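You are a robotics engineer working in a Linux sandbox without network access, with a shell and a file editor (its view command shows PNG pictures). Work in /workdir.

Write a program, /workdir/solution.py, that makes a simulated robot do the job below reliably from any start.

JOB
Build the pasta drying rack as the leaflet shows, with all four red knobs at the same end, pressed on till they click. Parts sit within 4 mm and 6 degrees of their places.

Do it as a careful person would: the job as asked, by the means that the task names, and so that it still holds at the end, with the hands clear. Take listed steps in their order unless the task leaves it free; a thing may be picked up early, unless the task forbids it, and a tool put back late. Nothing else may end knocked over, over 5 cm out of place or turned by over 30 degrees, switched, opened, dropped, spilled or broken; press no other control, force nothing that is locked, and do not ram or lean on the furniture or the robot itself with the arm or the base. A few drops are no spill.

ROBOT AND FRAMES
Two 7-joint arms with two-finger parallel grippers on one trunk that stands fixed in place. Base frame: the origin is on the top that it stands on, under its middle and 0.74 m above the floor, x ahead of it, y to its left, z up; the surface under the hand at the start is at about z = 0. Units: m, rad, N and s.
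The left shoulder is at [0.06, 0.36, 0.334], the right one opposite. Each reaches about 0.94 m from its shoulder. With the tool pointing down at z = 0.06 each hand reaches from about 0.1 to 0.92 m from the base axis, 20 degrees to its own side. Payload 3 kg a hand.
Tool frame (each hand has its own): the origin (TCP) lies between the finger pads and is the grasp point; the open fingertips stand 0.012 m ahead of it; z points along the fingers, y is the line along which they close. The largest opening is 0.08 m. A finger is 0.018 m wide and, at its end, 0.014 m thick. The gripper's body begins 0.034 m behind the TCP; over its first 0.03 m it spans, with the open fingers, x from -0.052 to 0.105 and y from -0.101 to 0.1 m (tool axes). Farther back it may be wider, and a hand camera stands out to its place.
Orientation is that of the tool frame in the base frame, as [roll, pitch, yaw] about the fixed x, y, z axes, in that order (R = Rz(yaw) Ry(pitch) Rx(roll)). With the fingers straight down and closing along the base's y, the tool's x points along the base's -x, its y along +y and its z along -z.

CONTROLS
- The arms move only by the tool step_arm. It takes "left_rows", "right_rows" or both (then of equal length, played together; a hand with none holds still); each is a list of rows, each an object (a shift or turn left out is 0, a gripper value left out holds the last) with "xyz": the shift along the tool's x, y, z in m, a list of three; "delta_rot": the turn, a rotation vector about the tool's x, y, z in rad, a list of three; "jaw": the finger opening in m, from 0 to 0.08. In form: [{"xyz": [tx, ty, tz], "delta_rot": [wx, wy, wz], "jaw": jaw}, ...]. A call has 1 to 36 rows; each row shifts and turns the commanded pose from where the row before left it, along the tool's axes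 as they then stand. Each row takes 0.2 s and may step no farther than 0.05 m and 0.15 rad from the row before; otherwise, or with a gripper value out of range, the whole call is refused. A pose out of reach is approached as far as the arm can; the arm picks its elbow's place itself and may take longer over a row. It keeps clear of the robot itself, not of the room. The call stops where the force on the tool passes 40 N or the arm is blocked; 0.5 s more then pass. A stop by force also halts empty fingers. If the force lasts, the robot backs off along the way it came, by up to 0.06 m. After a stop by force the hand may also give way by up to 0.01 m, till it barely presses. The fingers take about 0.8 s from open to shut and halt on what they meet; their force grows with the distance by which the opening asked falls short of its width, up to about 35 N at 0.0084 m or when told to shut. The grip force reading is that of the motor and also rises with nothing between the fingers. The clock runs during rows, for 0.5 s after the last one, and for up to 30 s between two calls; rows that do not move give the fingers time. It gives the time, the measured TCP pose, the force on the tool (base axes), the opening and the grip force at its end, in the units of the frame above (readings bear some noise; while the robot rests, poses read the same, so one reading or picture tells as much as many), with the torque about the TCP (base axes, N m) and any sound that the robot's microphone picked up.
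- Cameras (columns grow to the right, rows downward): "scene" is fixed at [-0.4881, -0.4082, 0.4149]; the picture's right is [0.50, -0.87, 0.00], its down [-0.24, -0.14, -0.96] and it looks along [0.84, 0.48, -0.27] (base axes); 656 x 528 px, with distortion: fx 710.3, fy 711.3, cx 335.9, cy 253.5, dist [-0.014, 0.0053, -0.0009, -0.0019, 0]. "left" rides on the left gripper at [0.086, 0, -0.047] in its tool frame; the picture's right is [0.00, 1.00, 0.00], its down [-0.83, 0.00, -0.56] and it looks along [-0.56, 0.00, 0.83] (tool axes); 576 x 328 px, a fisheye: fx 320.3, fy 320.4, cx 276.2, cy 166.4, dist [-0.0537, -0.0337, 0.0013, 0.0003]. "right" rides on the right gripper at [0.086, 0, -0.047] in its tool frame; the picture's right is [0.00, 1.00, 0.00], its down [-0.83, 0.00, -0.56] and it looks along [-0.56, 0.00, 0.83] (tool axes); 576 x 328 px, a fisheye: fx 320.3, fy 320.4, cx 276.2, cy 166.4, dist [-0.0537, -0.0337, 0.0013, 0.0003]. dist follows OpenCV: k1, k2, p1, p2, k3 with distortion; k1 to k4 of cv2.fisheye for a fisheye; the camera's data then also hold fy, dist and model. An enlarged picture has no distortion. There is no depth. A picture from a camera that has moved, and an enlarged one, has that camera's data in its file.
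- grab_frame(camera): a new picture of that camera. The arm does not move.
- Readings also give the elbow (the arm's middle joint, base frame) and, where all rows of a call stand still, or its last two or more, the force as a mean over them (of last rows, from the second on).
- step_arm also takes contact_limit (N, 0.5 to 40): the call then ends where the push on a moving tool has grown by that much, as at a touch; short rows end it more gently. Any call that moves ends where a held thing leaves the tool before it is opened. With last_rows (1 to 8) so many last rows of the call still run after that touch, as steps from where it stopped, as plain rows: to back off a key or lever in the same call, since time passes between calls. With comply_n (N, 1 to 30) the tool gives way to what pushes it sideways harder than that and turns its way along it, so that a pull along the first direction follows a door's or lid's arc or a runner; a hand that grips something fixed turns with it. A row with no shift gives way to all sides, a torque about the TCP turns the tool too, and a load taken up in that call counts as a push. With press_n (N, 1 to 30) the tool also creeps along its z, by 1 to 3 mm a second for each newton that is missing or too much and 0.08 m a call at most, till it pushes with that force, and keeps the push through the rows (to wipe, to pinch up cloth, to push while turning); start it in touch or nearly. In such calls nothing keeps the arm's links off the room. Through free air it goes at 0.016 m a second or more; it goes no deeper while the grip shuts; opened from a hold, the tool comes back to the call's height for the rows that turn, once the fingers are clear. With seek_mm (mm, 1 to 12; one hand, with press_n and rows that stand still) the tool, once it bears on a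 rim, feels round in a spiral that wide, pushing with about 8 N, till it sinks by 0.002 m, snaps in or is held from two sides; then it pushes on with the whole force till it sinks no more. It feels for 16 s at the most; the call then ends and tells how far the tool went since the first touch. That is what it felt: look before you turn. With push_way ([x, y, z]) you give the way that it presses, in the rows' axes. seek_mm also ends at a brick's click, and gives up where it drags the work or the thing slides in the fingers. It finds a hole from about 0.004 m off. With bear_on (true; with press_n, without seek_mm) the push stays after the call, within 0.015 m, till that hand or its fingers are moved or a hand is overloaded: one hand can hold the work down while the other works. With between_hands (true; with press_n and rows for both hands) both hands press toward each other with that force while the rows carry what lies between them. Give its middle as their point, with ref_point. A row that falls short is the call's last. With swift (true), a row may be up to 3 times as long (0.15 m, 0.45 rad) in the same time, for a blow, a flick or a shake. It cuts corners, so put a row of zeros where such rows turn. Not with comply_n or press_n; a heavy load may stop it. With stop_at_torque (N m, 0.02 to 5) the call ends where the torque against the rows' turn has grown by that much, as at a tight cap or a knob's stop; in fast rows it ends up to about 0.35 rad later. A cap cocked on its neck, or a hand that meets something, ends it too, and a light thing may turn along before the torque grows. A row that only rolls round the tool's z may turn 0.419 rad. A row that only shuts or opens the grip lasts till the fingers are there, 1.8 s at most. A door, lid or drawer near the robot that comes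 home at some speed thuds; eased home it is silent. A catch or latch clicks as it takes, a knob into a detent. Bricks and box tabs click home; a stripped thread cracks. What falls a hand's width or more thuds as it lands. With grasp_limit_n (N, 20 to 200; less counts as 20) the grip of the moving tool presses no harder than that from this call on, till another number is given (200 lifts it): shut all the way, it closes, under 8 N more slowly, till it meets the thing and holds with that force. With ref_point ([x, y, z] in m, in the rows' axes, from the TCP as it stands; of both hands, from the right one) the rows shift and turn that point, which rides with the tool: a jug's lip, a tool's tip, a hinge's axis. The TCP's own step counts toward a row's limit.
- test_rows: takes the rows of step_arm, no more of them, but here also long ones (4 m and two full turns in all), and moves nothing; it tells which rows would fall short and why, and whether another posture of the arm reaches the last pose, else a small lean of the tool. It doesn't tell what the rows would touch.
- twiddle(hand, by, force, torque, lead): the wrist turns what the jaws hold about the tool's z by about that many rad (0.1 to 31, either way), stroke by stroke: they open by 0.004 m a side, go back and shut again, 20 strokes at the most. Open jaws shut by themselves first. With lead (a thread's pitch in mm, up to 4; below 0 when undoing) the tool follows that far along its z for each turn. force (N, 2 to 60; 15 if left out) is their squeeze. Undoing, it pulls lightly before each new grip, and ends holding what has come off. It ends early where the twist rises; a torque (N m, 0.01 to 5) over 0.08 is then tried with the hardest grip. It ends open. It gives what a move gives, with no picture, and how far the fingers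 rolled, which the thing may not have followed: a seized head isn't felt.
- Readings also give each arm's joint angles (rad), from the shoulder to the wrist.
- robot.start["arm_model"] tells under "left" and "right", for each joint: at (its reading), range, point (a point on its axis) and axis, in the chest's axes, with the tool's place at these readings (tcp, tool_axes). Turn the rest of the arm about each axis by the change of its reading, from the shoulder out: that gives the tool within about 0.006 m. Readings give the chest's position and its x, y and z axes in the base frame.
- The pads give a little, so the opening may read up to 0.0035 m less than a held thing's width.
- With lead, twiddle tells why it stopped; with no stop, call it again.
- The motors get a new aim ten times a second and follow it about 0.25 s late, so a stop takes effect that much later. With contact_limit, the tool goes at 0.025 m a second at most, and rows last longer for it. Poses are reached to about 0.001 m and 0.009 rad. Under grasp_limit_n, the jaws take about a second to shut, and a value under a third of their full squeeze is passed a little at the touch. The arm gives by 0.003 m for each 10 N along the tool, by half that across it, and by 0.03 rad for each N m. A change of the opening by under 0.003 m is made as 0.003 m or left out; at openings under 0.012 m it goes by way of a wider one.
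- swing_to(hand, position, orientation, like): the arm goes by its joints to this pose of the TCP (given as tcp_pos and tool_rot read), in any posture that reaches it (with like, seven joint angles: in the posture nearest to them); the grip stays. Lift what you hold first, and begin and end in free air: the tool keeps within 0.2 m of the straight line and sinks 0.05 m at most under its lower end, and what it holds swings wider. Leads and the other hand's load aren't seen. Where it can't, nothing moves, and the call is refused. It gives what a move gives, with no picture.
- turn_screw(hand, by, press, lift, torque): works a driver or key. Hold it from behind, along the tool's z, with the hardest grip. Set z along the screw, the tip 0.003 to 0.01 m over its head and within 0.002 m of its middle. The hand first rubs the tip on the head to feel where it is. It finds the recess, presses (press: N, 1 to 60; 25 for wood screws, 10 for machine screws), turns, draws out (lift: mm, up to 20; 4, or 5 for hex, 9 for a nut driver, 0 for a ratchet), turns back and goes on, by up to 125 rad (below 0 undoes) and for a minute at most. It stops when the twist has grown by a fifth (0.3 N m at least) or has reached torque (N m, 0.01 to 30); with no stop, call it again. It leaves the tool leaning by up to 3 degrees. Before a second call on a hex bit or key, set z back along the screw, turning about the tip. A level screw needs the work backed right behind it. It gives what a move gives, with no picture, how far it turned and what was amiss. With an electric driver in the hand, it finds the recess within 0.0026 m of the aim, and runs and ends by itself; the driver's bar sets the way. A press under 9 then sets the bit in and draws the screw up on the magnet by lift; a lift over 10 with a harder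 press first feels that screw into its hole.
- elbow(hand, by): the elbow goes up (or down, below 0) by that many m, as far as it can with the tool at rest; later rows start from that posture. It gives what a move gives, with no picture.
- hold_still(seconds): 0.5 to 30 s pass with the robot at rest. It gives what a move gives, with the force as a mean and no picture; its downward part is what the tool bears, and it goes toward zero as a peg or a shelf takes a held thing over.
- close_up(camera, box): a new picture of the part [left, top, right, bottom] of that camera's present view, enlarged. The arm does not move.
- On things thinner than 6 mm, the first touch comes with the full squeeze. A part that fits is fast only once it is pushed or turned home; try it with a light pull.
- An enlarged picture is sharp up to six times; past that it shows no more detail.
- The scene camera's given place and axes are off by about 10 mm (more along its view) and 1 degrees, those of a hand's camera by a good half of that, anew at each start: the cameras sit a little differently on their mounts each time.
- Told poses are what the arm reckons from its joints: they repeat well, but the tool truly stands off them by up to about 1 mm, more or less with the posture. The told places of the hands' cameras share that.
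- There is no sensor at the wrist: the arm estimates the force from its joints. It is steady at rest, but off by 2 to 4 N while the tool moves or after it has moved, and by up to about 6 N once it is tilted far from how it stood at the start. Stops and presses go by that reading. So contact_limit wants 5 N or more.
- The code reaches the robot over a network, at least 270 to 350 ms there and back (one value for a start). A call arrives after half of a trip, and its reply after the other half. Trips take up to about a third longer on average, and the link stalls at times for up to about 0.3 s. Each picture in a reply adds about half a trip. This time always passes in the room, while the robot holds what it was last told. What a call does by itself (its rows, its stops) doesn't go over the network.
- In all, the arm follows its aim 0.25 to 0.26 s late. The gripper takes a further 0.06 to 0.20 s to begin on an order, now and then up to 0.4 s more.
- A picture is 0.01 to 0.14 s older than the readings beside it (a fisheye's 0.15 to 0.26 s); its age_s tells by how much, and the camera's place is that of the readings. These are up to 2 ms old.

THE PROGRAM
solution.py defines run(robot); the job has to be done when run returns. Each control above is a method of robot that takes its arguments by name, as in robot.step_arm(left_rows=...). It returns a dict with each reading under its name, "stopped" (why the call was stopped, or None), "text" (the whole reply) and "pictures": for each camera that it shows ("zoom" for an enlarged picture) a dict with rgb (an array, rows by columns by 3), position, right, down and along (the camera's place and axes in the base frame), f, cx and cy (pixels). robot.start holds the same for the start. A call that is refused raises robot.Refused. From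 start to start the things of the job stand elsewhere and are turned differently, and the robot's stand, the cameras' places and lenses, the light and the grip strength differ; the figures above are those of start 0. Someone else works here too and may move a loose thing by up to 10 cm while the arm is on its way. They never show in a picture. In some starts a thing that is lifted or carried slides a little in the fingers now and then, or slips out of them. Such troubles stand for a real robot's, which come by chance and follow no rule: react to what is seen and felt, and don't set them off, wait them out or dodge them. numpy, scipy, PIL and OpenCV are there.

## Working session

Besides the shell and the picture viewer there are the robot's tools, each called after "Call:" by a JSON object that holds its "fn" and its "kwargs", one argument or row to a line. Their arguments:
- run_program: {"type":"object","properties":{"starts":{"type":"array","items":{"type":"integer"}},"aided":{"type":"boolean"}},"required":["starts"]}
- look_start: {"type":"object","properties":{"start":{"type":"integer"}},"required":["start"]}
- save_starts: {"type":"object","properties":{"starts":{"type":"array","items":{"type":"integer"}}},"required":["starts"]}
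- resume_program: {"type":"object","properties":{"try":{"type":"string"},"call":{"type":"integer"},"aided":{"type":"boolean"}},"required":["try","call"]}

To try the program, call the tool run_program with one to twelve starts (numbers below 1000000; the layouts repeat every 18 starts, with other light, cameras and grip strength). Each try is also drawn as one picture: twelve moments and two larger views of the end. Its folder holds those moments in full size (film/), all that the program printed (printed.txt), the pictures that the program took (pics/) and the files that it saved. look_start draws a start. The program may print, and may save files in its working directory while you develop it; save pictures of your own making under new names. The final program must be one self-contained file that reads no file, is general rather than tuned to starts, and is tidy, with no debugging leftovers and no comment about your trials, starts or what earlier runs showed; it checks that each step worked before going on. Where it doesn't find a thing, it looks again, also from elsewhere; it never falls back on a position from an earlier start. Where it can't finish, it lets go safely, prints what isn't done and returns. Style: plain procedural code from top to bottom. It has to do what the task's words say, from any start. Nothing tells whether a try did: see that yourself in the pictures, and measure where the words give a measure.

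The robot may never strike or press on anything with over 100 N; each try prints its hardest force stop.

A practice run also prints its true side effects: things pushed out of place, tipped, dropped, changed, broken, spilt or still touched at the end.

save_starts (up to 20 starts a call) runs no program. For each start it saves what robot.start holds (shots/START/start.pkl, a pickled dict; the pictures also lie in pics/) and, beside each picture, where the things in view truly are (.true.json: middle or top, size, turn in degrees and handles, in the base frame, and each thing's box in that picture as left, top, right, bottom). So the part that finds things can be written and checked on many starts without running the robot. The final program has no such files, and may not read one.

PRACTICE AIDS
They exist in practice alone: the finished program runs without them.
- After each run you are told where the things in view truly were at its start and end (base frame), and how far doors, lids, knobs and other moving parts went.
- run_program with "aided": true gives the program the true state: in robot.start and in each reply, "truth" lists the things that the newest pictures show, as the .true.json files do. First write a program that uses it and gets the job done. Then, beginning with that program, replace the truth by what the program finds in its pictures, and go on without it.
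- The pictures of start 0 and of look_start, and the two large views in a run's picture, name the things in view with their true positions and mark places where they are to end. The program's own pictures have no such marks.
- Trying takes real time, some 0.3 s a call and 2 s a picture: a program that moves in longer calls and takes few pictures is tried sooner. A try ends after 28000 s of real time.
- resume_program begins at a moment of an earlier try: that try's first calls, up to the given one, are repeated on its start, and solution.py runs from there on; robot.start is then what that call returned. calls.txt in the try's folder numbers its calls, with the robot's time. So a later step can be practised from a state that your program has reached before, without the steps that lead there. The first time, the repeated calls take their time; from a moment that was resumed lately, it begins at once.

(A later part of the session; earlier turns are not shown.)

```bash
cd /workdir && cat src/e_handle.py src/f_base.py
```

```text
# ---------------------------------------------------------------- handling parts

HOVER = 0.05
PLAY = {'base': (0.003, 0.003, 0.001, 0.002, 0.002, 0.02), 'upright': (0.003, 0.003, 0.0015, 0.01, 0.02, 0.02),
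        'tray': (0.003, 0.002, 0.002, 0.02, 0.02, 0.02), 'rod': (0.004, 0.001, 0.001, 0, 0.005, 0.005),
        'knob': (0.003, 0.001, 0.001, 0, 0.02, 0.02)}  # how far a fitted part may have moved since it was seen


def next_loose(hand, shape):
    """The loose part of this shape that lies farthest from the hand's shoulder, looked at closely."""
    for looker in (hand, hand, OTHER[hand]):
        if missing(shape):
            survey(shape)
        require(loose(shape), f'no {shape.name} is to be seen')
        thing = max(loose(shape), key=lambda other: norm(other.pose[:2, 3] - S.arm[hand].points[0, :2]))
        park(OTHER[looker])
        with suppress(Setback):
            thing = examine(looker, thing)
            park(OTHER[hand])
            return thing
    raise Setback(f'no {shape.name} is where it seemed to be')


def close_on(hand, thing, grasp, width, jaw):
    """Goes over a thing, makes sure that it is still there, goes down and shuts the fingers on it."""
    set_jaw(hand, jaw)
    require(travel(hand, shift(z=HOVER) @ thing.pose @ grasp), f'the way to the {thing.shape.name} is blocked')
    picture = snap(hand, (thing.pose @ grasp)[:3, 3], min(0.11, thing.shape.radius + 0.02))
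    spread = in_own_axes(thing.pose, (0.002, 0.002, 0.0005, 0.003, 0.003, 0.02))
    pose, share = locate([picture], thing.shape, thing.pose, spread, apart=[thing])
    require(share > LEAST_SHARE[thing.shape.name], f'the {thing.shape.name} has been moved')
    thing.pose = pose
    arrived = (move(hand, shift(z=0.025) @ pose @ grasp)
               and move(hand, pose @ grasp, step=0.004, contact_limit=10))
    require(arrived, f'the fingers met something over the {thing.shape.name}')
    require(abs(set_jaw(hand, 0) - width) < 0.004, f'the fingers missed the {thing.shape.name}')


def let_go(hand, jaw, away):
    set_jaw(hand, jaw)
    S.held[hand] = None
    slide(hand, away, step=0.012)
    S.haven[hand] = S.aim[hand]


def held_pose(hand):
    return tool(hand) @ S.held[hand].pose


def gripping(hand):
    return opening(hand) > S.held[hand].width - 0.004


def check_grip(hand):
    require(gripping(hand), f'the {S.held[hand].shape.name} slipped out of the fingers')


def choose_grasp(hand, thing, start, grasps, turns, stops):
    """The first of the grasps (pose on the part, width, jaw) with which the hand can take the part at start
    and bring it to the stops, and the first of the part's symmetric turns that allows it."""
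    def free(poses, grasp, jaw):
        lowest = apply(poses[-1], thing.shape.edges[:, :3])[:, 2].min()
        floor, tools = BOARD * (lowest > 0.005), [pose @ grasp for pose in poses]
        return (apply(tools[-1], skin(finger_blocks(jaw), 1))[:, 2].min() > floor + 0.0005
                and apply(tools[-1], BODY_SKIN)[:, 2].min() > floor + 0.015
                and reachable(hand, tools, jaw, [thing]))

    for grasp, width, jaw in grasps:
        if free([shift(z=HOVER) @ start, start], grasp, jaw):
            spin = next((spin for spin in turns if free([stop @ inv(spin) for stop in stops], grasp, jaw)), None)
            if spin is not None and route(hand, shift(z=HOVER) @ start @ grasp, jaw):
                return grasp, width, jaw, spin
    return None


def pick(hand, thing, choice):
    grasp, width, jaw, spin = choice
    close_on(hand, thing, grasp, width, jaw)
    in_hand = inv(tool(hand)) @ thing.pose
    centred = shift(y=-(in_hand @ grasp)[1, 3]) @ in_hand @ spin
    S.held[hand] = SimpleNamespace(shape=thing.shape, pose=centred, width=width, jaw=jaw, source=tool(hand))
    forget(thing)
    S.emptied.append(thing)
    lifted = slide(hand, (0, 0, HOVER), step=0.008)
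    check_grip(hand)
    require(lifted, f'the {thing.shape.name} is stuck')


def carry(hand, place):
    arrived = travel(hand, place @ inv(S.held[hand].pose))
    check_grip(hand)
    require(arrived, f'the {S.held[hand].shape.name} could not be carried over')


def put_down(hand, place):
    carry(hand, shift(z=HOVER) @ place)
    down = place @ inv(S.held[hand].pose)
    if move(hand, shift(z=0.02) @ down):
        move(hand, down, step=0.003, contact_limit=8)
    note(S.held[hand].shape, held_pose(hand))
    let_go(hand, S.held[hand].jaw, (0, 0, HOVER))


def round_grasps(x, width, tilts, rolls):
    """Grasps across a round part at x, with the wrist leaning back along it by tilt and round it by roll."""
    return [(downward((x, 0, 0), 180, tilt, roll) @ shift(z=-short) @ way, width, width + 0.009)
            for roll, tilt, short, way in product(rolls, tilts, (0.002, 0.0045, 0.0075), EITHER_WAY[::-1])]


def rolls(limit):
    return [turn('x', roll) for roll in sorted(range(-limit, limit + 1, 10), key=abs)]


def spare_places(shape):
    """Where a part can be laid down: at the places from which one was taken, a knob also on the bare table."""
    yield from (old.pose for old in S.emptied if old.shape is shape and vacant(shape, old.pose))
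    if shape is KNOB:
        obstacles = clutter()
        park('right')
        spots = np.array(list(product(np.arange(0.14, 0.42, 0.02), np.arange(-0.16, 0.2, 0.04))))
        room = cdist(spots, np.vstack([obstacles, apply(S.base.pose, BASE.skin)[:, :2]])).min(1)
        yield from (level((*spots[i], KNOB_RADIUS), yaw) for i in np.argsort(-room) if room[i] > 0.04
                    for yaw in (-90, -135, 180, -45))


def rehandle(thing, grasps, turns, suits):
    """Has either hand move a part that lies awkwardly to a place that suits."""
    for hand in HANDS:
        park(hand)
    for place in filter(suits, spare_places(thing.shape)):
        for hand in HANDS:
            choice = choose_grasp(hand, thing, thing.pose, grasps, turns, [shift(z=HOVER) @ place, place])
            if choice:
                pick(hand, thing, choice)
                return put_down(hand, place)
    raise Setback(f'the {thing.shape.name} lies where it cannot be taken')


def fetch(hand, shape, stops, grasps, turns, other_grasps=()):
    """Takes a loose part, unless it is in the hand already, so that it can be brought to the stops."""
    for _ in range(3):
        if S.held[hand]:
            return
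        thing = next_loose(hand, shape)
        choice = choose_grasp(hand, thing, thing.pose, grasps, turns, stops)
        if choice:
            return pick(hand, thing, choice)
        rehandle(thing, other_grasps or grasps, turns,
                 lambda place: choose_grasp(hand, thing, place, grasps, turns, stops))
    raise Setback(f'the {shape.name} cannot be held as it has to be')


def stereo(hand, spots, half, axis):
    """Two close-ups, from this hand's side and from well apart about the axis, that show all the spots."""
    middle, stations, pictures = np.mean(spots, axis=0), [], []
    for turned, elevation in product(range(-60, 61, 15), (25, 40, 55, 70)):
        poses = (viewpoint(hand, middle, turned - 90 * SIDE[hand], elevation, far) for far in (0.25, 0.32, 0.4))
        stations += islice((pose for pose in poses
                            if in_sight(pose @ S.eye[hand], np.array(spots), [hand_blocks(OTHER[hand])]).all()
                            and reachable(hand, [pose], opening(hand), margin=0.03)), 1)

    def merit(pair):
        rays = [middle - (pose @ S.eye[hand])[:3, 3] for pose in pair]
        return min(0.75, abs(np.cross(*unit(rays)) @ axis)) - 0.5 * norm(rays) - 0.03 * norm(gap(tool(hand), pair[0]))

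    while len(pictures) < 2:
        pairs = list(product(stations, [picture.tool for picture in pictures] or stations))
        require(pairs, f'the {hand} hand found no place to watch from')
        best = max(pairs, key=merit)[0]
        stations = [pose for pose in stations if pose is not best]
        if travel(hand, best):
            pictures.append(snap(hand, middle, half))
    return pictures


def move_rack(base_pose):
    moved = base_pose @ inv(S.base.pose)
    for part in S.rack.values():
        part.pose = moved @ part.pose


def refit(pictures, thing, pointing=0.):
    """Finds anew where a part of the rack is. An upright may lean and turn a little in its slot."""
    guesses, fits = [thing.pose], []
    play = np.multiply(PLAY[thing.shape.name], (1, 1, len(pictures) > 1, 1, 1, 1))
    if thing.shape is BASE:
        guesses = [level((*thing.pose[:2, 3], BASE_TOP), yaw_of(thing.pose))]
    if thing.shape is UPRIGHT:
        x = SLOT_X * np.sign((inv(S.base.pose) @ thing.pose)[0, 3])
        guesses = sorted((upright_place(x, 0, lean, yaw) for lean in np.arange(-2.2, 5, 1.1) for yaw in (-2, 0, 2)),
                         key=lambda guess: norm(gap(guess, thing.pose)))
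    for guess in guesses:
        fits.append(locate(pictures, thing.shape, guess, play, WIDE, [thing]))
        if fits[-1][1] > 0.8:
            break
    guess = max(fits, key=lambda item: item[1])[0]
    pose, share = locate(pictures, thing.shape, guess, play, WIDE[2:], [thing], pointing)
    require(share > 0.5, f'the {thing.shape.name} is not where it was')
    if thing.shape is BASE:
        move_rack(pose)
    thing.pose = pose


def refit_held(pictures, hand):
    """Finds how the part sits in the fingers now; it may have slid and turned between them."""
    check_grip(hand)
    held, fits = S.held[hand], []
    spread = in_own_axes(held.pose, (0.003, 0.0015, 0.003, 0.01, 0.05, 0.01))
    for angle in sorted(range(-21, 22, 3), key=abs):
        fits.append(locate(pictures, held.shape, tool(hand) @ turn('y', angle) @ held.pose, spread, WIDE))
        if fits[-1][1] > 0.7:
            break
    pose, share = max(fits, key=lambda item: item[1])
    require(share > 0.45, f'the {held.shape.name} is not to be made out in the fingers')
    held.pose = inv(tool(hand)) @ pose


def sight(hand, host, spots, half, axis):
    """Has the other hand look from two sides at the held part and at the thing that it is to go into."""
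    pictures = stereo(OTHER[hand], spots, half, axis)
    refit(pictures, host, 0.002)
    refit_held(pictures, hand)


def sits(pose, place, within=0.003):
    """Whether a part is at its place, apart from a turn about its own x."""
    return norm(gap(pose, place)[:3]) < within and abs(pose[:3, 0] @ place[:3, 0]) > np.cos(np.radians(4))


def steer(hand, places):
    """Takes the held part through the places in short moves, each of which brings it back on course."""
    tools = [place @ inv(S.held[hand].pose) for place in places]
    if not reachable(hand, tools, opening(hand), S.things, 0):
        park(OTHER[hand])
    arrived = move(hand, tools[0], step=0.005, spin=0.05)
    for pose in tools[1:]:
        arrived = arrived and gripping(hand) and move(hand, pose @ inv(tool(hand)) @ S.aim[hand],
                                                      step=0.003, contact_limit=10)
    check_grip(hand)
    return arrived


# ---------------------------------------------------------------- step 1: the base

RIB_WIDTH, RIB_GRIP = 0.064, 0.0133


def clutter():
    """Points (x, y) of all that stands round the base."""
    picture = look_down('right', (0.3, 0.09, 0), 0.39, 0.55)
    covered = cv2.morphologyEx((redness(picture) > 0.17).astype(np.uint8), cv2.MORPH_OPEN, np.ones((5, 5)))
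    own = project(picture, apply(inv(picture.pose) @ S.base.pose, BASE.skin * (1.05, 1.1, 1)))
    cv2.fillConvexPoly(covered, cv2.convexHull(own.astype(np.int32)), 0)
    pixels = np.vstack([np.argwhere(covered > cv2.erode(covered, None))[::3], 12 * np.argwhere(covered[::12, ::12])])
    points = [on_plane(picture, pixels[:, ::-1], BOARD)]
    points += [apply(thing.pose, thing.shape.edges[::3, :3]) for thing in S.things if thing is not S.base]
    points += [circle(0, 0.085, 1, count=60)[:, [1, 2, 0]] + S.arm[hand].points[0] * (1, 1, 0) for hand in HANDS]
    points = np.vstack(points + [circle(0, 0.05, 1)[:, [1, 2, 0]]])
    return points[points[:, 2] < 0.06, :2]


def crowding(obstacles, places):
    """For the base at each of the places (x, y, yaw): near 0 if it stands well clear, over 1 if it touches."""
    local = (obstacles @ (1, 1j) - (places[:, :2] @ (1, 1j))[:, None]) * np.exp(-1j * np.radians(places[:, 2:]))
    return np.exp(-np.maximum(abs(local.real) - 0.125, abs(local.imag) - 0.06).min(1) / 0.005)


def base_ways(obstacles, pose):
    """Ways, the best first, on which the base can slide and turn to lie crosswise between the hands."""
    wish = (min([0.37] + [leaflet.pose[0, 3] - 0.095 for leaflet in loose(LEAFLET)]), 0.06, -90)
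    goals = np.array(list(product(np.arange(0.29, 0.42, 0.01), np.arange(-0.05, 0.25, 0.005), range(-100, -79, 5))))
    feed = goals[:, 0] - 0.33 * np.cos(np.radians(goals[:, 2]))  # how far ahead the left hand starts a rod
    awkward = abs(goals - wish) @ (0.6, 0.05, 0.0003) + 0.5 * abs(feed - wish[0])
    crowded = np.hstack([crowding(obstacles, some) for some in np.array_split(goals, 30)])
    goal = goals[np.argmin(crowded ** 2 + 0.2 * crowded + awkward)]
    start, ways = np.r_[pose[:2, 3], yaw_of(pose) % 180 - 180], []
    for x, y, yaw in product(np.arange(0.16, 0.42, 0.02), np.arange(-0.04, 0.24, 0.02), goal[2] + (0, 180, -180)):
        stops = np.array([start, (x, y, start[2]), (x, y, yaw), (*goal[:2], yaw)])
        ways.append(np.vstack([np.linspace(a, b, 2 + int(norm((b - a) * (100, 100, 0.25))))
                               for a, b in zip(stops, stops[1:])]))
    return sorted(ways, key=lambda way: crowding(obstacles, way).sum() + 0.003 * len(way))


def set_base():
    """Slides the base, pinched by its ribs, to where the rods can run from the left hand to the right."""
    hand = 'right'
    S.base = next_loose(hand, BASE)
    for way, heading in product(base_ways(clutter(), S.base.pose)[:30], (180, 0)):
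        poses = [downward((x, y, BASE_TOP + RIB_GRIP), yaw + heading) for x, y, yaw in way]
        if reachable(hand, poses[::3], OPEN, apart=[S.base], margin=0.01):
            break
    else:
        raise Setback('there is no room to turn the base')
    grasp = inv(S.base.pose) @ poses[0]
    close_on(hand, S.base, grasp, RIB_WIDTH, OPEN)
    grasp = inv(S.base.pose) @ tool(hand)
    arrived = move(hand, *[shift(z=0.0045) @ pose for pose in poses], poses[-1], step=0.012, spin=0.08)
    S.base.pose = tool(hand) @ inv(grasp)
    S.base.pose = level((*S.base.pose[:2, 3], BASE_TOP), yaw_of(S.base.pose) % 180 - 180)
    let_go(hand, OPEN, (0, 0, 0.06))
    require(arrived, 'the base did not follow the hand')
    for hand in ('right', 'left'):
        park(OTHER[hand])
        calibrate_on_base(hand)
    enlist(S.base, 0)
```

```bash
cd /workdir && cat src/g_upright.py src/y_begin.py src/z_run.py; cat dev/dbg.py build.sh res.sh tr.sh kin.sh
```

```text
def inspect():
    """Makes sure from above that the fitted parts are there, finds just where, and gives the picture."""
    park('left')
    picture = look_down('right', apply(S.base.pose, (0, 0, 0.08)) + 0.3 * sidestep(), 0.2, 0.32)
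    for part in S.rack.values():
        if part.shape is not TRAY:
            refit([picture], part)
    return picture


# ---------------------------------------------------------------- step 2: the uprights

def upright_place(x, rise=0., lean=0., yaw=0.):
    return S.base.pose @ shift(x, 0, rise - SLOT_DEPTH) @ turn('y', lean) @ turn('z', yaw) @ shift(z=POST)


def bar_grasps(height):
    return [(way @ downward((0, 0, height), 90, tilt), 0.012, 0.034) for tilt in (0, 10, 20, 30) for way in EITHER_WAY]


def fit_upright(x):
    hand = 'right'
    fetch(hand, UPRIGHT, [upright_place(x, HOVER), upright_place(x)], bar_grasps(0.004), EITHER_WAY)
    carry(hand, upright_place(x, SLOT_DEPTH + 0.025))
    sight(hand, S.base, [apply(S.base.pose, (x, 0, z)) for z in (0.003, 0.06)], 0.13, (0, 0, 1))
    entered = steer(hand, [upright_place(x, SLOT_DEPTH + rise) for rise in (0.014, 0.008, 0.003, -0.006)])
    require(entered, 'the upright missed its slot')
    slide(hand, (0, 0, upright_place(x)[2, 3] - held_pose(hand)[2, 3] - 0.001), step=0.003, contact_limit=12)
    require(held_pose(hand)[2, 3] < upright_place(x, 0.003)[2, 3], 'the upright did not go down its slot')
    upright = note(UPRIGHT, upright_place(x))
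    let_go(hand, S.held[hand].jaw, -HOVER * tool(hand)[:3, 2])
    refit([snap('left', apply(upright.pose, UPRIGHT.middle), 0.15)], upright)
    enlist(upright, x)


# ---------------------------------------------------------------- step 3: the tray

TRAY_GRIP = 0.0265  # held this far off its middle, the hand and its camera fit between the uprights


def fit_tray():
    hand, above = 'right', shift(z=0.17)
    grasps = [(way @ downward((TRAY_GRIP + off / 1000, 0, 0.017), 0), 0.05, 0.068)
              for off in sorted(range(-18, 19, 2), key=abs) for way in EITHER_WAY]
    fetch(hand, TRAY, [above @ S.base.pose], grasps, EITHER_WAY)
    carry(hand, above @ S.base.pose)
    x, _, z = inv(S.held[hand].pose)[:3, 3]
    x = np.sign(x) * np.clip(abs(x), TRAY_GRIP - 0.004, TRAY_GRIP + 0.004)
    down = S.base.pose @ downward((x, 0, z), 90 - 90 * np.sign(x))
    arrived = move(hand, above @ down) and move(hand, shift(z=0.02) @ down, contact_limit=10)
    check_grip(hand)
    require(arrived, 'the tray met something')
    move(hand, down, step=0.003, contact_limit=10)
    tray = note(TRAY, held_pose(hand))
    let_go(hand, 0.068, (0, 0, 0.18))
    refit([inspect()], tray)
    require(sits(tray.pose, S.base.pose, 0.0025), 'the tray is off its place')
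    enlist(tray, 0)


# ---------------------------------------------------------------- step 4: the rods

SPAN = 2 * SLOT_X + 0.012  # over the outer faces of the uprights
TIP = (SHAFT, 0, 0)
DIP = 0.4  # the head is kept a little high: a rod that bears on the first hole is levered round in the fingers


def rod_place(y, back=0.):
    """A rod's pose in the holes at y of both uprights, drawn back by that much from where it is to end."""
    start, end = (apply(inv(S.base.pose) @ S.rack['upright', x].pose, (0, y, 0)) for x in (-SLOT_X, SLOT_X))
    along = unit(end - start)
    side = unit(np.cross((0, 0, 1), along))
    return S.base.pose @ frame(start - (start[0] + SPAN / 2 + back) * along, np.c_[along, side, np.cross(along, side)])


def enter_hole(x, y):
    """Puts the held rod's tip into an upright's hole. A tip that misses only makes the upright lean."""
    hand, upright = 'left', S.rack['upright', x]

    def places(*depths):
        hole = frame(apply(upright.pose, (-0.006, y, 0)), rod_place(y)[:3, :3])
        return [hole @ turn('y', DIP) @ shift(depth - SHAFT) for depth in depths]

    for _ in range(6):
        steer(hand, places(-0.025))
        spots = [apply(upright.pose, (d, y, 0)) for d in (-0.045, 0.007)]
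        sight(hand, upright, spots, 0.11, upright.pose[:3, 0])
        lean = apply(inv(upright_place(x)) @ upright.pose, (0, y, 0))[0]
        steer(hand, places(-0.017, -0.01, -0.005, -0.003, -0.0015))
        slide(hand, rod_place(y)[:3, 0] * (0.01 - lean), step=0.0015, contact_limit=8)
        refit([snap('right', spots[1], 0.11)], upright)
        if apply(inv(upright.pose) @ held_pose(hand), TIP)[0] + 0.006 > 0.002:
            return
    raise Setback('the rod does not find its hole')


def fit_rod(y):
    hand = 'left'
    inspect()
    fetch(hand, ROD, [rod_place(y, back) for back in (SHAFT + 0.03, 0.15, 0.08, 0.003)],
          round_grasps(-0.0115, 0.0186, (10, 20, 30, 45, 0), (0, 10, -10)), rolls(50),
          [grasp for x in (0.11, 0.185) for grasp in round_grasps(x, 0.01, (0, -20, 20, -35, 35), (0,))])
    carry(hand, rod_place(y, SHAFT + 0.03))
    enter_hole(-SLOT_X, y)
    require(steer(hand, [shift(z=0.001) @ rod_place(y, back) for back in (0.18, 0.12, 0.07)]), 'the rod sticks')
    enter_hole(SLOT_X, y)
    steer(hand, [rod_place(y, back) for back in (0.008, -0.002)])
    require(sits(held_pose(hand), rod_place(y), 0.008), 'the rod does not go all the way')
    enlist(note(ROD, rod_place(y)), y)
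    let_go(hand, 0.028, -0.04 * tool(hand)[:3, 2])


# ---------------------------------------------------------------- step 5: the knobs

def knob_place(y, back=0.):
    return rod_place(y) @ shift(SPAN + KNOB_HALF + back)


def lay_fingers(hand, part, end):
    """Pushes a rod or a knob to its end with the side of the shut fingers; the end's x points into the rack."""
    set_jaw(hand, 0)
    start = end @ shift(apply(inv(end) @ part.pose, part.shape.skin)[:, 0].min() - 0.018)
    for tilt, spin in product((0, 20, 40), rolls(50)):
        touch = spin @ downward((0, 0, 0), 0, -tilt) @ shift(0.009, 0, -0.009 if tilt else -0.003)
        if reachable(hand, [start @ touch, end @ touch], 0, [part]) and travel(hand, start @ touch):
            require(move(hand, end @ touch, step=0.004, contact_limit=10), f'the {hand} fingers met something')
            return
    raise Setback(f'the {hand} hand does not get to the end of the rod')


def slip_knob_on(y):
    """Slips a knob over its rod's tip and lets go, while the left hand backs the rod's head."""
    hand = 'right'
    by_sides = [(downward((0.002, 0, 0.008), 180), 2 * KNOB_RADIUS, 0.0265)]  # just over the rails of its cradle
    by_ends = [(spin @ downward((0, 0, 0.006), heading), 2 * KNOB_HALF, 0.029)
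               for spin in rolls(40) for heading in (90, -90)]
    fetch(hand, KNOB, [knob_place(y, 0.05), knob_place(y, 0.003)], by_sides, rolls(40), by_ends)
    carry(hand, knob_place(y, 0.05))
    spots = apply(knob_place(y), [(-0.016, 0, 0.02), (0.04, 0, 0)])
    sight(hand, S.rack['upright', SLOT_X], spots, 0.11, rod_place(y)[:3, 0])
    lay_fingers('left', S.rack['rod', y], rod_place(y, HEAD))
    S.heard = []
    steer(hand, [knob_place(y, back) for back in (0.03, 0.022, 0.016, 0.01, 0.0025)])
    require(sits(held_pose(hand), knob_place(y), 0.006), 'the knob does not go over the rod')
    let_go(hand, 0.031, 0.03 * rod_place(y)[:3, 0])


def clicked():
    return any('snap' in sound or 'click' in sound for sound in S.heard)


def fit_knob(y):
    """Presses a knob on with the right fingers till it clicks; the left ones make up for what they give."""
    if looks_like(inspect(), KNOB, knob_place(y, 0.003)):
        lay_fingers('left', S.rack['rod', y], rod_place(y, HEAD))
    else:
        slip_knob_on(y)
    knob = SimpleNamespace(shape=KNOB, pose=knob_place(y, 0.004))
    along, stand = rod_place(y)[:3, 0], tool('left')[:3, 3]
    lay_fingers('right', knob, knob.pose @ shift(KNOB_HALF) @ turn('z', 180))
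    for _ in range(20):
        give = (stand - tool('left')[:3, 3]) @ along
        slide_both(left=np.clip(give, 0, 0.001) * along, right=-0.0008 * along)
        if clicked() or S.read['stopped'] or force('right') @ along > 33:
            break
    slide_both(12, left=-0.024 * along, right=0.024 * along)
    require(clicked(), 'the knob did not click')
    enlist(note(KNOB, knob_place(y)), y)


# ---------------------------------------------------------------- truing up

def stands_true():
    """Whether all parts are seen at their places."""
    inspect()
    places = {'base': lambda _: S.base.pose, 'tray': lambda _: S.base.pose, 'upright': upright_place,
              'rod': lambda y: upright_place(-SPAN / 2) @ shift(y=y),
              'knob': lambda y: upright_place(SPAN / 2 + KNOB_HALF) @ shift(y=y)}
    return all(sits(part.pose, places[name](where)) for (name, where), part in S.rack.items())


def true_up():
    """Sets the uprights, which have play in their slots, plumb: leans both to their stops and brings them back."""
    hand, upright = 'right', S.rack['upright', SLOT_X]
    if not stands_true():
        choice = choose_grasp(hand, upright, upright.pose, bar_grasps(0.018), [frame()], [upright.pose])
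        require(choice, 'the upright is out of reach')
        close_on(hand, upright, *choice[:3])
        move(hand, *(upright_place(SLOT_X, lean=lean) @ choice[0] for lean in (2.2, 0)), step=0.001, contact_limit=8)
        let_go(hand, choice[2], (0, 0, HOVER))
        require(stands_true(), 'the rack does not stand true')


# ---------------------------------------------------------------- the job

def begin(robot):
    start = robot.start
    S.robot, S.read, S.lens = robot, dict(start), start['pictures']
    S.chest, S.heard, S.in_vain = frame(start['chest position']), [], 0
    S.things, S.emptied, S.rack = [], [], {}
    S.table_low, S.table_high = np.array([-2., -2, 0]), np.array([2., 2, 2])
    S.arm, S.aim, S.haven, S.eye, S.held, S.mounts, S.table = {}, {}, {}, {}, {}, {}, {}
    for hand in HANDS:
        arm = start['arm_model'][hand]
        low, high = np.array(arm['range']).T
        S.arm[hand] = SimpleNamespace(
            at=np.array(arm['at']), low=low + 0.04, high=high - 0.04, points=np.array(arm['point']),
            axes=unit(np.array(arm['axis'])),
            tool=frame(arm['tcp'], Rotation.from_matrix(np.transpose(arm['tool_axes'])).as_matrix()))
        S.aim[hand], S.haven[hand], S.held[hand], S.mounts[hand] = tool(hand), tool(hand), None, {}
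        S.eye[hand] = inv(tool(hand)) @ told_pose(S.lens[hand])


def look_around():
    """Gets to know the table and the cameras, and finds the parts."""
    for hand in HANDS:
        slide(hand, (0, 0, max(0, 0.4 - tool(hand)[2, 3])), step=0.04)
    for hand in HANDS:
        travel(hand, downward((0.4, 0.36 * SIDE[hand], 0.4), 0), False)
    for hand in HANDS:
        measure_table(hand)
        calibrate_on_fingers(hand)
    survey(LEAFLET, BASE, UPRIGHT, TRAY, ROD, KNOB)


def draw_back(hand):
    """Takes a hand back to where it last stood in free air, with its part if it still has it."""
    if S.held[hand] and not gripping(hand):
        S.held[hand] = None
    if not S.held[hand] and opening(hand) > 0.003 and S.read[hand + '_finger_force'] > 10:
        set_jaw(hand, min(OPEN, opening(hand) + 0.01))
    move(hand, S.haven[hand], step=0.008, contact_limit=15)


def find_rack():
    """Finds the base anew, wherever it has been pushed, and the fitted parts with it."""
    park('left')
    picture = look_down('right', S.base.pose[:3, 3], 0.3, 0.55)
    known, S.things = S.things, []
    found = detect([picture], BASE)
    S.things = known
    for base in found:
        move_rack(level(base.pose[:3, 3], yaw_of(base.pose) % 180 - 180))
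    inspect()


def attempt(step, *arguments, tries=8):
    """Does a step; after a setback it draws the hands back, looks at the rack and begins the step anew."""
    for count in range(tries):
        try:
            if count and S.rack:
                find_rack()
            return step(*arguments)
        except Setback as trouble:
            print(f'Setback: {trouble}.')
            S.in_vain += 1
            for hand in HANDS:
                draw_back(hand)
    raise Setback(f'{tries} tries have failed')


def clear_hands():
    """Lays down what a hand still holds where it was taken from, and takes both hands out of the way."""
    for hand in sorted(HANDS, key=lambda hand: bool(S.held[hand])):
        if S.held[hand]:
            put_down(hand, S.held[hand].source @ S.held[hand].pose)
        require(park(hand), f'the {hand} hand does not get to its rest')


def run(robot):
    begin(robot)
    steps = [('finding the parts', look_around), ('setting the base', set_base),
             *((f'upright {n}', fit_upright, x) for n, x in enumerate((-SLOT_X, SLOT_X), 1)),
             ('the tray', fit_tray),
             *((f'rod {n}', fit_rod, y) for n, y in enumerate(HOLES, 1)),
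             *((f'knob {n}', fit_knob, y) for n, y in enumerate(HOLES, 1)),
             ('truing up', true_up)]
    try:
        while steps:
            attempt(*steps[0][1:])
            steps.pop(0)
        print('The rack is built.')
    except Setback as trouble:
        print(f'Giving up, as {trouble}. Not done: {", ".join(step[0] for step in steps)}.')
    try:
        clear_hands()
    except Setback as trouble:
        print(f'The hands are not at rest: {trouble}.')


# ======== DEBUG
import sys, pickle as _pk, time as _tm, functools as _ft, traceback as _tb
np.set_printoptions(precision=1,suppress=True,linewidth=200)
_LOG=[]; _OUT=[]
def P(*a): _OUT.append(' '.join(str(x) for x in a))
def _fmt(v):
    if isinstance(v,np.ndarray) and v.shape==(4,4): return 'T%s%s'%(np.round(v[:3,3]*1e3,1).tolist(),np.round(Rotation.from_matrix(v[:3,:3]).as_euler('xyz',degrees=True),1).tolist())
    if isinstance(v,np.ndarray): return str(np.round(v*1e3,1).tolist()) if v.size<8 else 'arr'
    if isinstance(v,SimpleNamespace): return getattr(v,'name',None) or ('pic%d'%v.n if hasattr(v,'n') else (v.shape.name+_fmt(v.pose) if hasattr(v,'shape') else 'ns'))
    if isinstance(v,(list,tuple)): return '['+','.join(_fmt(x) for x in v[:6])+']'
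    if isinstance(v,float): return '%.4g'%v
    return str(v)[:40]
_snap=snap
def snap(hand,point,half):
    p=_snap(hand,point,half); p.n=len(_LOG)
    _LOG.append(dict(vars(p),rgb=cv2.imencode('.png',p.rgb.astype(np.uint8))[1],things=[(t.shape.name,t.pose,t.fitted) for t in S.things],truth=S.read.get('truth'),fits=[],by=[f.name for f in _tb.extract_stack()[:-1] if f.name!='g'][-4:],eye=S.eye[hand],table=dict(S.table),call=_N[0],point=point,half=half))
    return p
_locate=locate
def locate(pictures,shape,guess,*a,**k):
    r=_locate(pictures,shape,guess,*a,**k)
    st=[f.name for f in _tb.extract_stack()]
    if 'detect' not in st:
        for p in pictures: _LOG[p.n]['fits'].append((shape.name,inv(p.pose)@r[0],r[1],guess,a))
        if 'inspect' in st:
            if len(a[1])<4: _Q.append('%s%s%.2f'%(shape.name[0],_fmt((r[0] if shape is BASE else inv(S.base.pose)@r[0])[:3,3]),r[1]))
        elif sys._getframe(1).f_code.co_name!='refit' or len(a[1])<4: P('     locate',shape.name,[p.n for p in pictures],_fmt(r[0]),'d',gap(frame(),inv(guess)@r[0])*1e3,'q %.2f'%r[1])
    return r
_Q=[]; _inspect=inspect
def inspect():
    try: return _inspect()
    finally: P('   inspect',len(_LOG)-1,*_Q); _Q.clear()
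_steer=steer
def steer(hand,places):
    r=_steer(hand,places); d=inv(places[-1])@held_pose(hand)
    if len(places)>1: P('     steer',r,_fmt(d[:3,3]),_fmt(apply(d,TIP)-TIP) if hand=='left' else '',force(hand))
    return r
_call=call; _N=[0]; _FLIM=[9]
def call(control,**k):
    _N[0]+=1
    try: r=_call(control,**k)
    except Exception as e: P('     REFUSED',control,e); raise
    x=[l for l in r['text'].split('\n') if not l.startswith(('time_s','left_','right_','chest','taken','every row','head pan','stops so far','hardest press')) and 'joints allow' not in l and 'times; it has' not in l]
    x=[l.replace(' (the readings are from after the stop)','').replace('; the commanded pose is now the measured one','') for l in x]
    hs=[h for h in HANDS if h+'_rows' in k or k.get('hand')==h]
    if x or any(norm(force(h))>_FLIM[0] for h in hs): P('     #%d %.1fs'%(_N[0],S.read['time_s']),control,str(x)[:260] if x else '',*['%s F%s M%s p%s w%.1f'%(h[0],force(h),np.round(S.read[h+'_moment'],2).tolist(),_fmt(tool(h)[:3,3]),1e3*opening(h)) for h in hs])
    return r
def _trace(name,always):
    f=globals().get(name)
    if f is None: return
    def g(*a,**k):
        if always==2: P('#%d %.1fs > %s'%(_N[0],S.read['time_s'],name),_fmt(a))
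        r=f(*a,**k)
        if always or r is None or r is False or r is np.False_: P('  #%d %.1fs %s'%(_N[0],S.read['time_s'],name),_fmt(a[:1]+a[1:][-1:]) if always<1 else '','->',_fmt(r))
        return r
    globals()[name]=g
for _n in 'move travel look swing'.split(): _trace(_n,0)
for _n in 'stands_true'.split(): _trace(_n,1)
for _n in 'set_base fit_upright fit_tray fit_rod fit_knob examine survey pick lay_fingers put_down true_up find_rack'.split(): _trace(_n,2)
def _checkpoint():
    d={k:v for k,v in vars(S).items() if k not in ('robot','read')}
    class Pk(_pk.Pickler):
        def persistent_id(self,o): return o.name if isinstance(o,SimpleNamespace) and hasattr(o,'edges') and o.name.upper() in globals() else None
    Pk(open('state%d.pkl'%_N[0],'wb')).dump(d); P('CHECKPOINT',_N[0])
def _resume():
    if '_STATE' not in globals(): return False
    import io,base64,zlib
    class Un(_pk.Unpickler):
        def persistent_load(self,n): return globals()[n.upper()]
    vars(S).update(Un(io.BytesIO(zlib.decompress(base64.b64decode(_STATE)))).load()); _N[0]=_N0
    return True
_begin=begin
def begin(robot):
    if '_STATE' in globals(): S.robot,S.read=robot,dict(robot.start); _resume()
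    else: _begin(robot)
_attempt=attempt; _K=[0]
def attempt(step,*a):
    _K[0]+=1
    if _K[0]<getattr(S,'step',0): return
    if _K[0]>globals().get('_LAST',99): raise SystemError('last')
    S.step=_K[0]; _checkpoint(); _attempt(step,*a)
_print=print
def print(*a):
    e=sys.exc_info()[1]
    P('#%d %.1fs PRINT'%(_N[0],S.read['time_s']),*a,[f.name for f in _tb.extract_tb(e.__traceback__) if f.name not in ('g','require')][1:] if e else ''); _print(*a)
_run=run
def run(robot):
    t=_tm.time(); c=_tm.process_time()
    try: _run(robot)
    except Setback as e: P('SETBACK',e,[f.name for f in _tb.extract_tb(e.__traceback__) if f.name!='g'][2:])
    except Exception: P(_tb.format_exc()[-900:])
    finally:
        P('real %.0f cpu %.0f pics %d'%(_tm.time()-t,_tm.process_time()-c,len(_LOG)))
        _pk.dump(_LOG,open('log.pkl','wb')); open('trace.txt','w').write('\n'.join(_OUT)+'\n')
#!/bin/bash
# usage: build.sh [dev/xN.py ...]  (always appends the debug wrapper)
cd /workdir && cat src/*.py "$@" dev/dbg.py > solution.py && python3 -m py_compile solution.py && wc -l solution.py
#!/bin/bash
# usage: res.sh RUN CALL [dev file] : build with the state saved at that call
cd /workdir && ./build.sh $3 && python3 - "$1" "$2" <<'X'
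import sys,zlib,base64
b=open('/workdir/runs/%s/state%s.pkl'%tuple(sys.argv[1:3]),'rb').read()
open('/workdir/solution.py','a').write('_N0=%s\n_STATE=%r\n'%(sys.argv[2],base64.b64encode(zlib.compress(b))))
X
#!/bin/bash
# usage: tr.sh RUN [from-pattern]
for d in /workdir/runs/$1*; do echo "== $(basename $d)"; sed -n "/${2:-set_base}/,\$p" $d/trace.txt | sed 's/  */ /g; s/\[ /[/g; s/, /,/g' | cut -c1-${3:-260}; done
#!/bin/bash
cd /workdir; timeout 570 python3 dev/kin.py "$@" > tmp/kin.txt 2>&1
sed "s/r u\[[^ ]* //g; s/'l:slip_knob_on\/lay_fingers:things': -[012].[0-9], 'l:fit_knob\/slide_both:things': -[012].[0-9]//; s/l r\[[^ ]*/R/g; s/PRINT The rack is built/OK/; s/l k\[[^ ]*/k/g; s/PUT[^ ]*/P/g" tmp/kin.txt | awk '/^[0-9]/{printf "\n%s",$0;next}{printf "%s",$0}' | cut -c1-480
```

```bash
cd /workdir && ./tr.sh 024_start38 fit_rod 230 | head -120
```

```text
== 024_start38
#136 282.8s > fit_rod [-0.066]
 inspect 40 b[370.0,35.2,32.0]0.98 u[-90.1,0.1,128.0]0.90 u[90.0,0.1,128.0]0.86
#139 288.4s > examine [left,rodT[408.3,425.8,26.6][-0.0,0.0,-102.6]]
 locate rod [41,42] T[408.8,425.6,27.4][-0.0,0.1,-102.3] d [0.3 -0.1 0.7 -0. 2.2 -0.5] q 0.73
 #143 297.3s examine -> rodT[408.8,425.6,27.4][-0.0,0.1,-102.3]
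#143 297.3s > pick [left,rodT[408.8,425.6,27.4][-0.0,0.1,-102.3],[T[-12.8,-1.3,7.3][169.8,9.8,178.2],0.0186,0.0276,T[0.0,0.0,0.0][30.0,0.0,0.0]]]
 locate rod [43] T[408.7,425.4,27.5][0.0,0.1,-102.2] d [0.3 -0.1 0. -0. 0. 1.8] q 0.61
 #151 311.1s pick -> None
 locate upright [44,45] T[370.1,125.0,160.3][0.0,0.1,-90.3] d [0.1 0. 0.2 0.2 -0. -0.3] q 0.85
 locate rod [44,45] T[303.2,363.2,161.4][0.2,0.7,-90.2] d [-0.1 -1. 0.2 -0. 2.7 -1.2] q 0.84
 steer True [0.1,-0.5,-0.4] [0.1,0.5,0.8] [-0.4 0.9 0.3]
 locate upright [46] T[370.3,123.9,160.0][-0.1,0.6,-89.9] d [-0. 0. 0. -0.7 1.1 0.4] q 0.91
 steer True [-0.7,-0.3,0.1] [-0.7,-0.9,-0.6] [0.3 0.1 -0.4]
 locate upright [47,48] T[370.4,-55.1,160.3][0.1,0.1,-90.1] d [0.1 0. 0.1 0.5 0.1 -0.4] q 0.97
 locate rod [47,48] T[303.9,182.5,162.6][-0.0,1.4,-90.4] d [0.4 0.2 -0.3 -0. 13.4 -3.5] q 0.83
 steer True [-0.1,-0.1,-0.2] [-0.1,0.1,-1.3] [-0.4 1. -0.3]
 locate upright [49] T[370.9,-62.0,159.9][0.3,2.9,-90.0] d [-0. 0.2 0. 2. 1.3 -0.6] q 0.95
 locate upright [50,51] T[370.5,-55.1,160.4][0.1,0.1,-90.1] d [0.1 -0. 0. -0.3 -1.3 -0.2] q 0.96
 locate rod [50,51] T[302.7,172.0,159.4][0.1,-1.1,-89.2] d [3. -1. -3.9 -0.1 -31.8 13.1] q 0.40
 locate rod [50,51] T[304.4,172.1,164.9][0.1,-0.8,-89.2] d [2.6 0.4 0.7 -0. 21.9 -4.5] q 0.37
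 locate rod [50,51] T[303.7,175.5,162.8][0.1,2.6,-90.4] d [-0.1 0.2 0.1 -0. -15.9 9.9] q 0.87
 steer True [0.4,0.2,0.2] [0.4,0.6,0.2] [-0.7 1.2 -0.7]
 locate upright [52] T[370.5,-55.0,160.0][0.1,-0.1,-90.1] d [0. -0. 0. 0.3 -0.2 -0.2] q 0.98
 steer True [-0.4,0.8,0.4] [-0.4,0.8,-0.1] [-1.8 2.2 0.8]
 #195 386.2s fit_rod -> None
CHECKPOINT 195
#195 386.2s > fit_rod [-0.022]
 inspect 53 b[369.9,35.1,32.0]0.98 u[-90.2,-0.1,128.0]0.88 u[90.0,0.1,128.0]0.85 r[-100.5,-65.9,128.1]0.80
#199 396.2s > examine [left,rodT[359.8,436.5,26.7][-0.0,0.0,-102.3]]
 locate rod [54,55] T[360.7,436.1,28.2][0.0,-0.0,-102.2] d [0.6 -0.1 1. -0. -0.1 -0.2] q 0.77
 #203 404.9s examine -> rodT[360.7,436.1,28.2][0.0,-0.0,-102.2]
#203 404.9s > pick [left,rodT[360.7,436.1,28.2][0.0,-0.0,-102.2],[T[-11.8,0.0,2.0][-180.0,10.0,-180.0],0.0186,0.0276,T[0.0,0.0,0.0][10.0,0.0,0.0]]]
 locate rod [56] T[360.9,436.5,28.1][0.0,-0.0,-102.4] d [-0.4 0.1 -0. 0. -0.2 -2.7] q 0.77
 #210 416.5s pick -> None
 locate upright [57,58] T[369.8,125.0,160.3][0.0,0.1,-90.0] d [0.2 0.1 0.4 1.3 0.8 -0.9] q 0.86
 locate rod [57,58] T[346.0,361.9,161.7][0.2,0.1,-90.1] d [0.9 -0.9 -0. -0. 0.1 -3. ] q 0.86
 steer True [-0.2,0.2,-0.3] [-0.3,-0.1,-0.7] [0. 2. 0.5]
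 locate upright [59] T[369.7,125.1,160.0][-0.1,0.1,-89.9] d [-0. -0. 0. -0.4 0.4 0.3] q 0.88
 steer True [-0.6,-0.7,0.4] [-0.6,-1.0,-0.2] [0.1 1.6 -0.2]
 locate upright [60,61] T[370.4,-55.1,160.2][0.1,0.0,-90.0] d [0.2 0. 0.3 1. 0.2 -0.6] q 0.93
 locate rod [60,61] T[346.6,181.8,160.8][0.0,0.6,-89.5] d [1.3 -0.8 -1.5 -0. -2.1 8.4] q 0.57
 locate rod [60,61] T[346.8,183.4,160.9][0.0,-0.5,-88.6] d [-0.5 -0.7 -2. 0.1 29.8 14.6] q 0.39
 locate rod [60,61] T[347.4,180.8,161.8][0.0,1.3,-90.1] d [2.3 0.2 0.4 -0.1 -40.9 7.1] q 0.60
 locate rod [60,61] T[347.9,185.3,162.9][0.1,-4.3,-89.2] d [-2.4 0.4 -0.5 -0. 16.2 -4.3] q 0.26
 locate rod [60,61] T[347.3,181.7,161.4][-0.0,7.3,-90.5] d [1.6 0.2 0.6 0. 11. 8. ] q 0.27
 locate rod [60,61] T[347.4,182.8,163.0][0.1,-8.9,-88.9] d [-0.1 -0.2 -1.3 0. -13.5 -9.3] q 0.25
 locate rod [60,61] T[347.0,182.5,161.3][-0.2,9.3,-91.8] d [0.8 0.1 1.1 0. -4.3 -4.5] q 0.33
 locate rod [60,61] T[349.7,183.0,162.7][-0.3,-11.6,-86.7] d [-0.4 2. -2.1 -0. -8.4 19. ] q 0.21
 locate rod [60,61] T[345.8,184.4,159.9][-0.5,11.6,-93.1] d [-0.6 -1.1 -0. 0.1 -15.8 -17.7] q 0.28
 locate rod [60,61] T[347.8,183.2,168.8][-0.2,-12.6,-87.1] d [0.5 -0.1 3.2 0. 24.8 4.1] q 0.08
 locate rod [60,61] T[346.0,184.5,160.1][-0.6,12.4,-93.4] d [-0.6 -0.8 0.8 0.2 -54. -14.1] q 0.28
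 locate rod [60,61] T[347.4,184.4,168.1][-0.2,-16.4,-87.1] d [-0.8 -0.5 2.1 -0. 10. -5.9] q 0.15
 locate rod [60,61] T[345.4,183.5,158.8][-0.8,16.3,-93.8] d [0.8 -1.2 0.6 0.1 -37.2 -11.4] q 0.19
 locate rod [60,61] T[347.9,183.9,165.5][-0.4,-20.5,-86.3] d [-1.2 -0.1 -1. 0. -9.7 -1.5] q 0.15
 locate rod [60,61] T[345.8,184.3,159.0][-0.9,20.4,-94.0] d [-0. -0.7 1.1 0. -17.6 -4.1] q 0.17
 steer True [-0.0,0.0,0.0] [-0.1,0.9,0.3] [0.5 2.3 0.8]
 locate upright [62] T[370.5,-61.1,159.9][0.2,2.4,-90.1] d [-0. 0.1 0. 1.7 1. -0.6] q 0.89
 #240 470.8s step_arm l F[-2. 11.2 6.6] M[-0.28,0.07,0.08] p[349.3,145.4,163.0] w17.4
 steer True [-1.4,0.6,0.9] [-1.4,0.3,0.7] [-2. 11.2 6.6]
 #242 475.0s fit_rod -> None
CHECKPOINT 242
#242 475.0s > fit_rod [0.022]
 inspect 63 b[369.5,37.8,32.0]0.75 u[-72.5,1.5,127.1]0.48
#245 480.9s PRINT Setback: the upright is not where it was. ['fit_rod','inspect','inspect','refit']
#247 484.0s > find_rack []
 inspect 65 b[369.5,39.1,32.0]0.77 u[-84.2,0.9,128.0]0.60 u[99.9,-0.2,127.7]0.39
#251 489.6s PRINT Setback: the upright is not where it was. ['find_rack','inspect','inspect','refit']
#253 493.2s > find_rack []
 inspect 67 b[369.5,39.3,32.0]0.62 u[-81.7,2.1,127.8]0.38
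#257 499.1s PRINT Setback: the upright is not where it was. ['find_rack','inspect','inspect','refit']
#259 502.3s > find_rack []
 inspect 69 b[369.8,39.5,32.0]0.67 u[-81.2,2.9,127.7]0.19
#263 508.4s PRINT Setback: the upright is not where it was. ['find_rack','inspect','inspect','refit']
#265 511.5s > find_rack []
 inspect 71 b[369.5,40.5,32.0]0.74 u[-81.0,0.6,127.8]0.19
#269 517.3s PRINT Setback: the upright is not where it was. ['find_rack','inspect','inspect','refit']
#271 520.4s > find_rack []
 inspect 73 b[369.7,38.3,32.0]0.60 u[-84.8,1.1,128.0]0.59 u[99.5,-0.1,127.7]0.44
#275 525.8s PRINT Setback: the upright is not where it was. ['find_rack','inspect','inspect','refit']
#277 529.3s > find_rack []
 inspect 75 b[369.5,39.0,32.0]0.62 u[-76.0,1.7,127.4]0.42
#281 534.8s PRINT Setback: the upright is not where it was. ['find_rack','inspect','inspect','refit']
#283 537.9s > find_rack []
 inspect 77 b[369.9,37.4,32.0]0.71 u[-71.5,2.0,127.0]0.69 u[98.7,0.4,127.9]0.37
#287 543.8s PRINT Setback: the upright is not where it was. ['find_rack','inspect','inspect','refit']
#289 547.5s PRINT Giving up,as 8 tries have failed. Not done: rod 3,rod 4,knob 1,knob 2,knob 3,knob 4,truing up. ['attempt','attempt']
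real 645 cpu 108 pics 78
```

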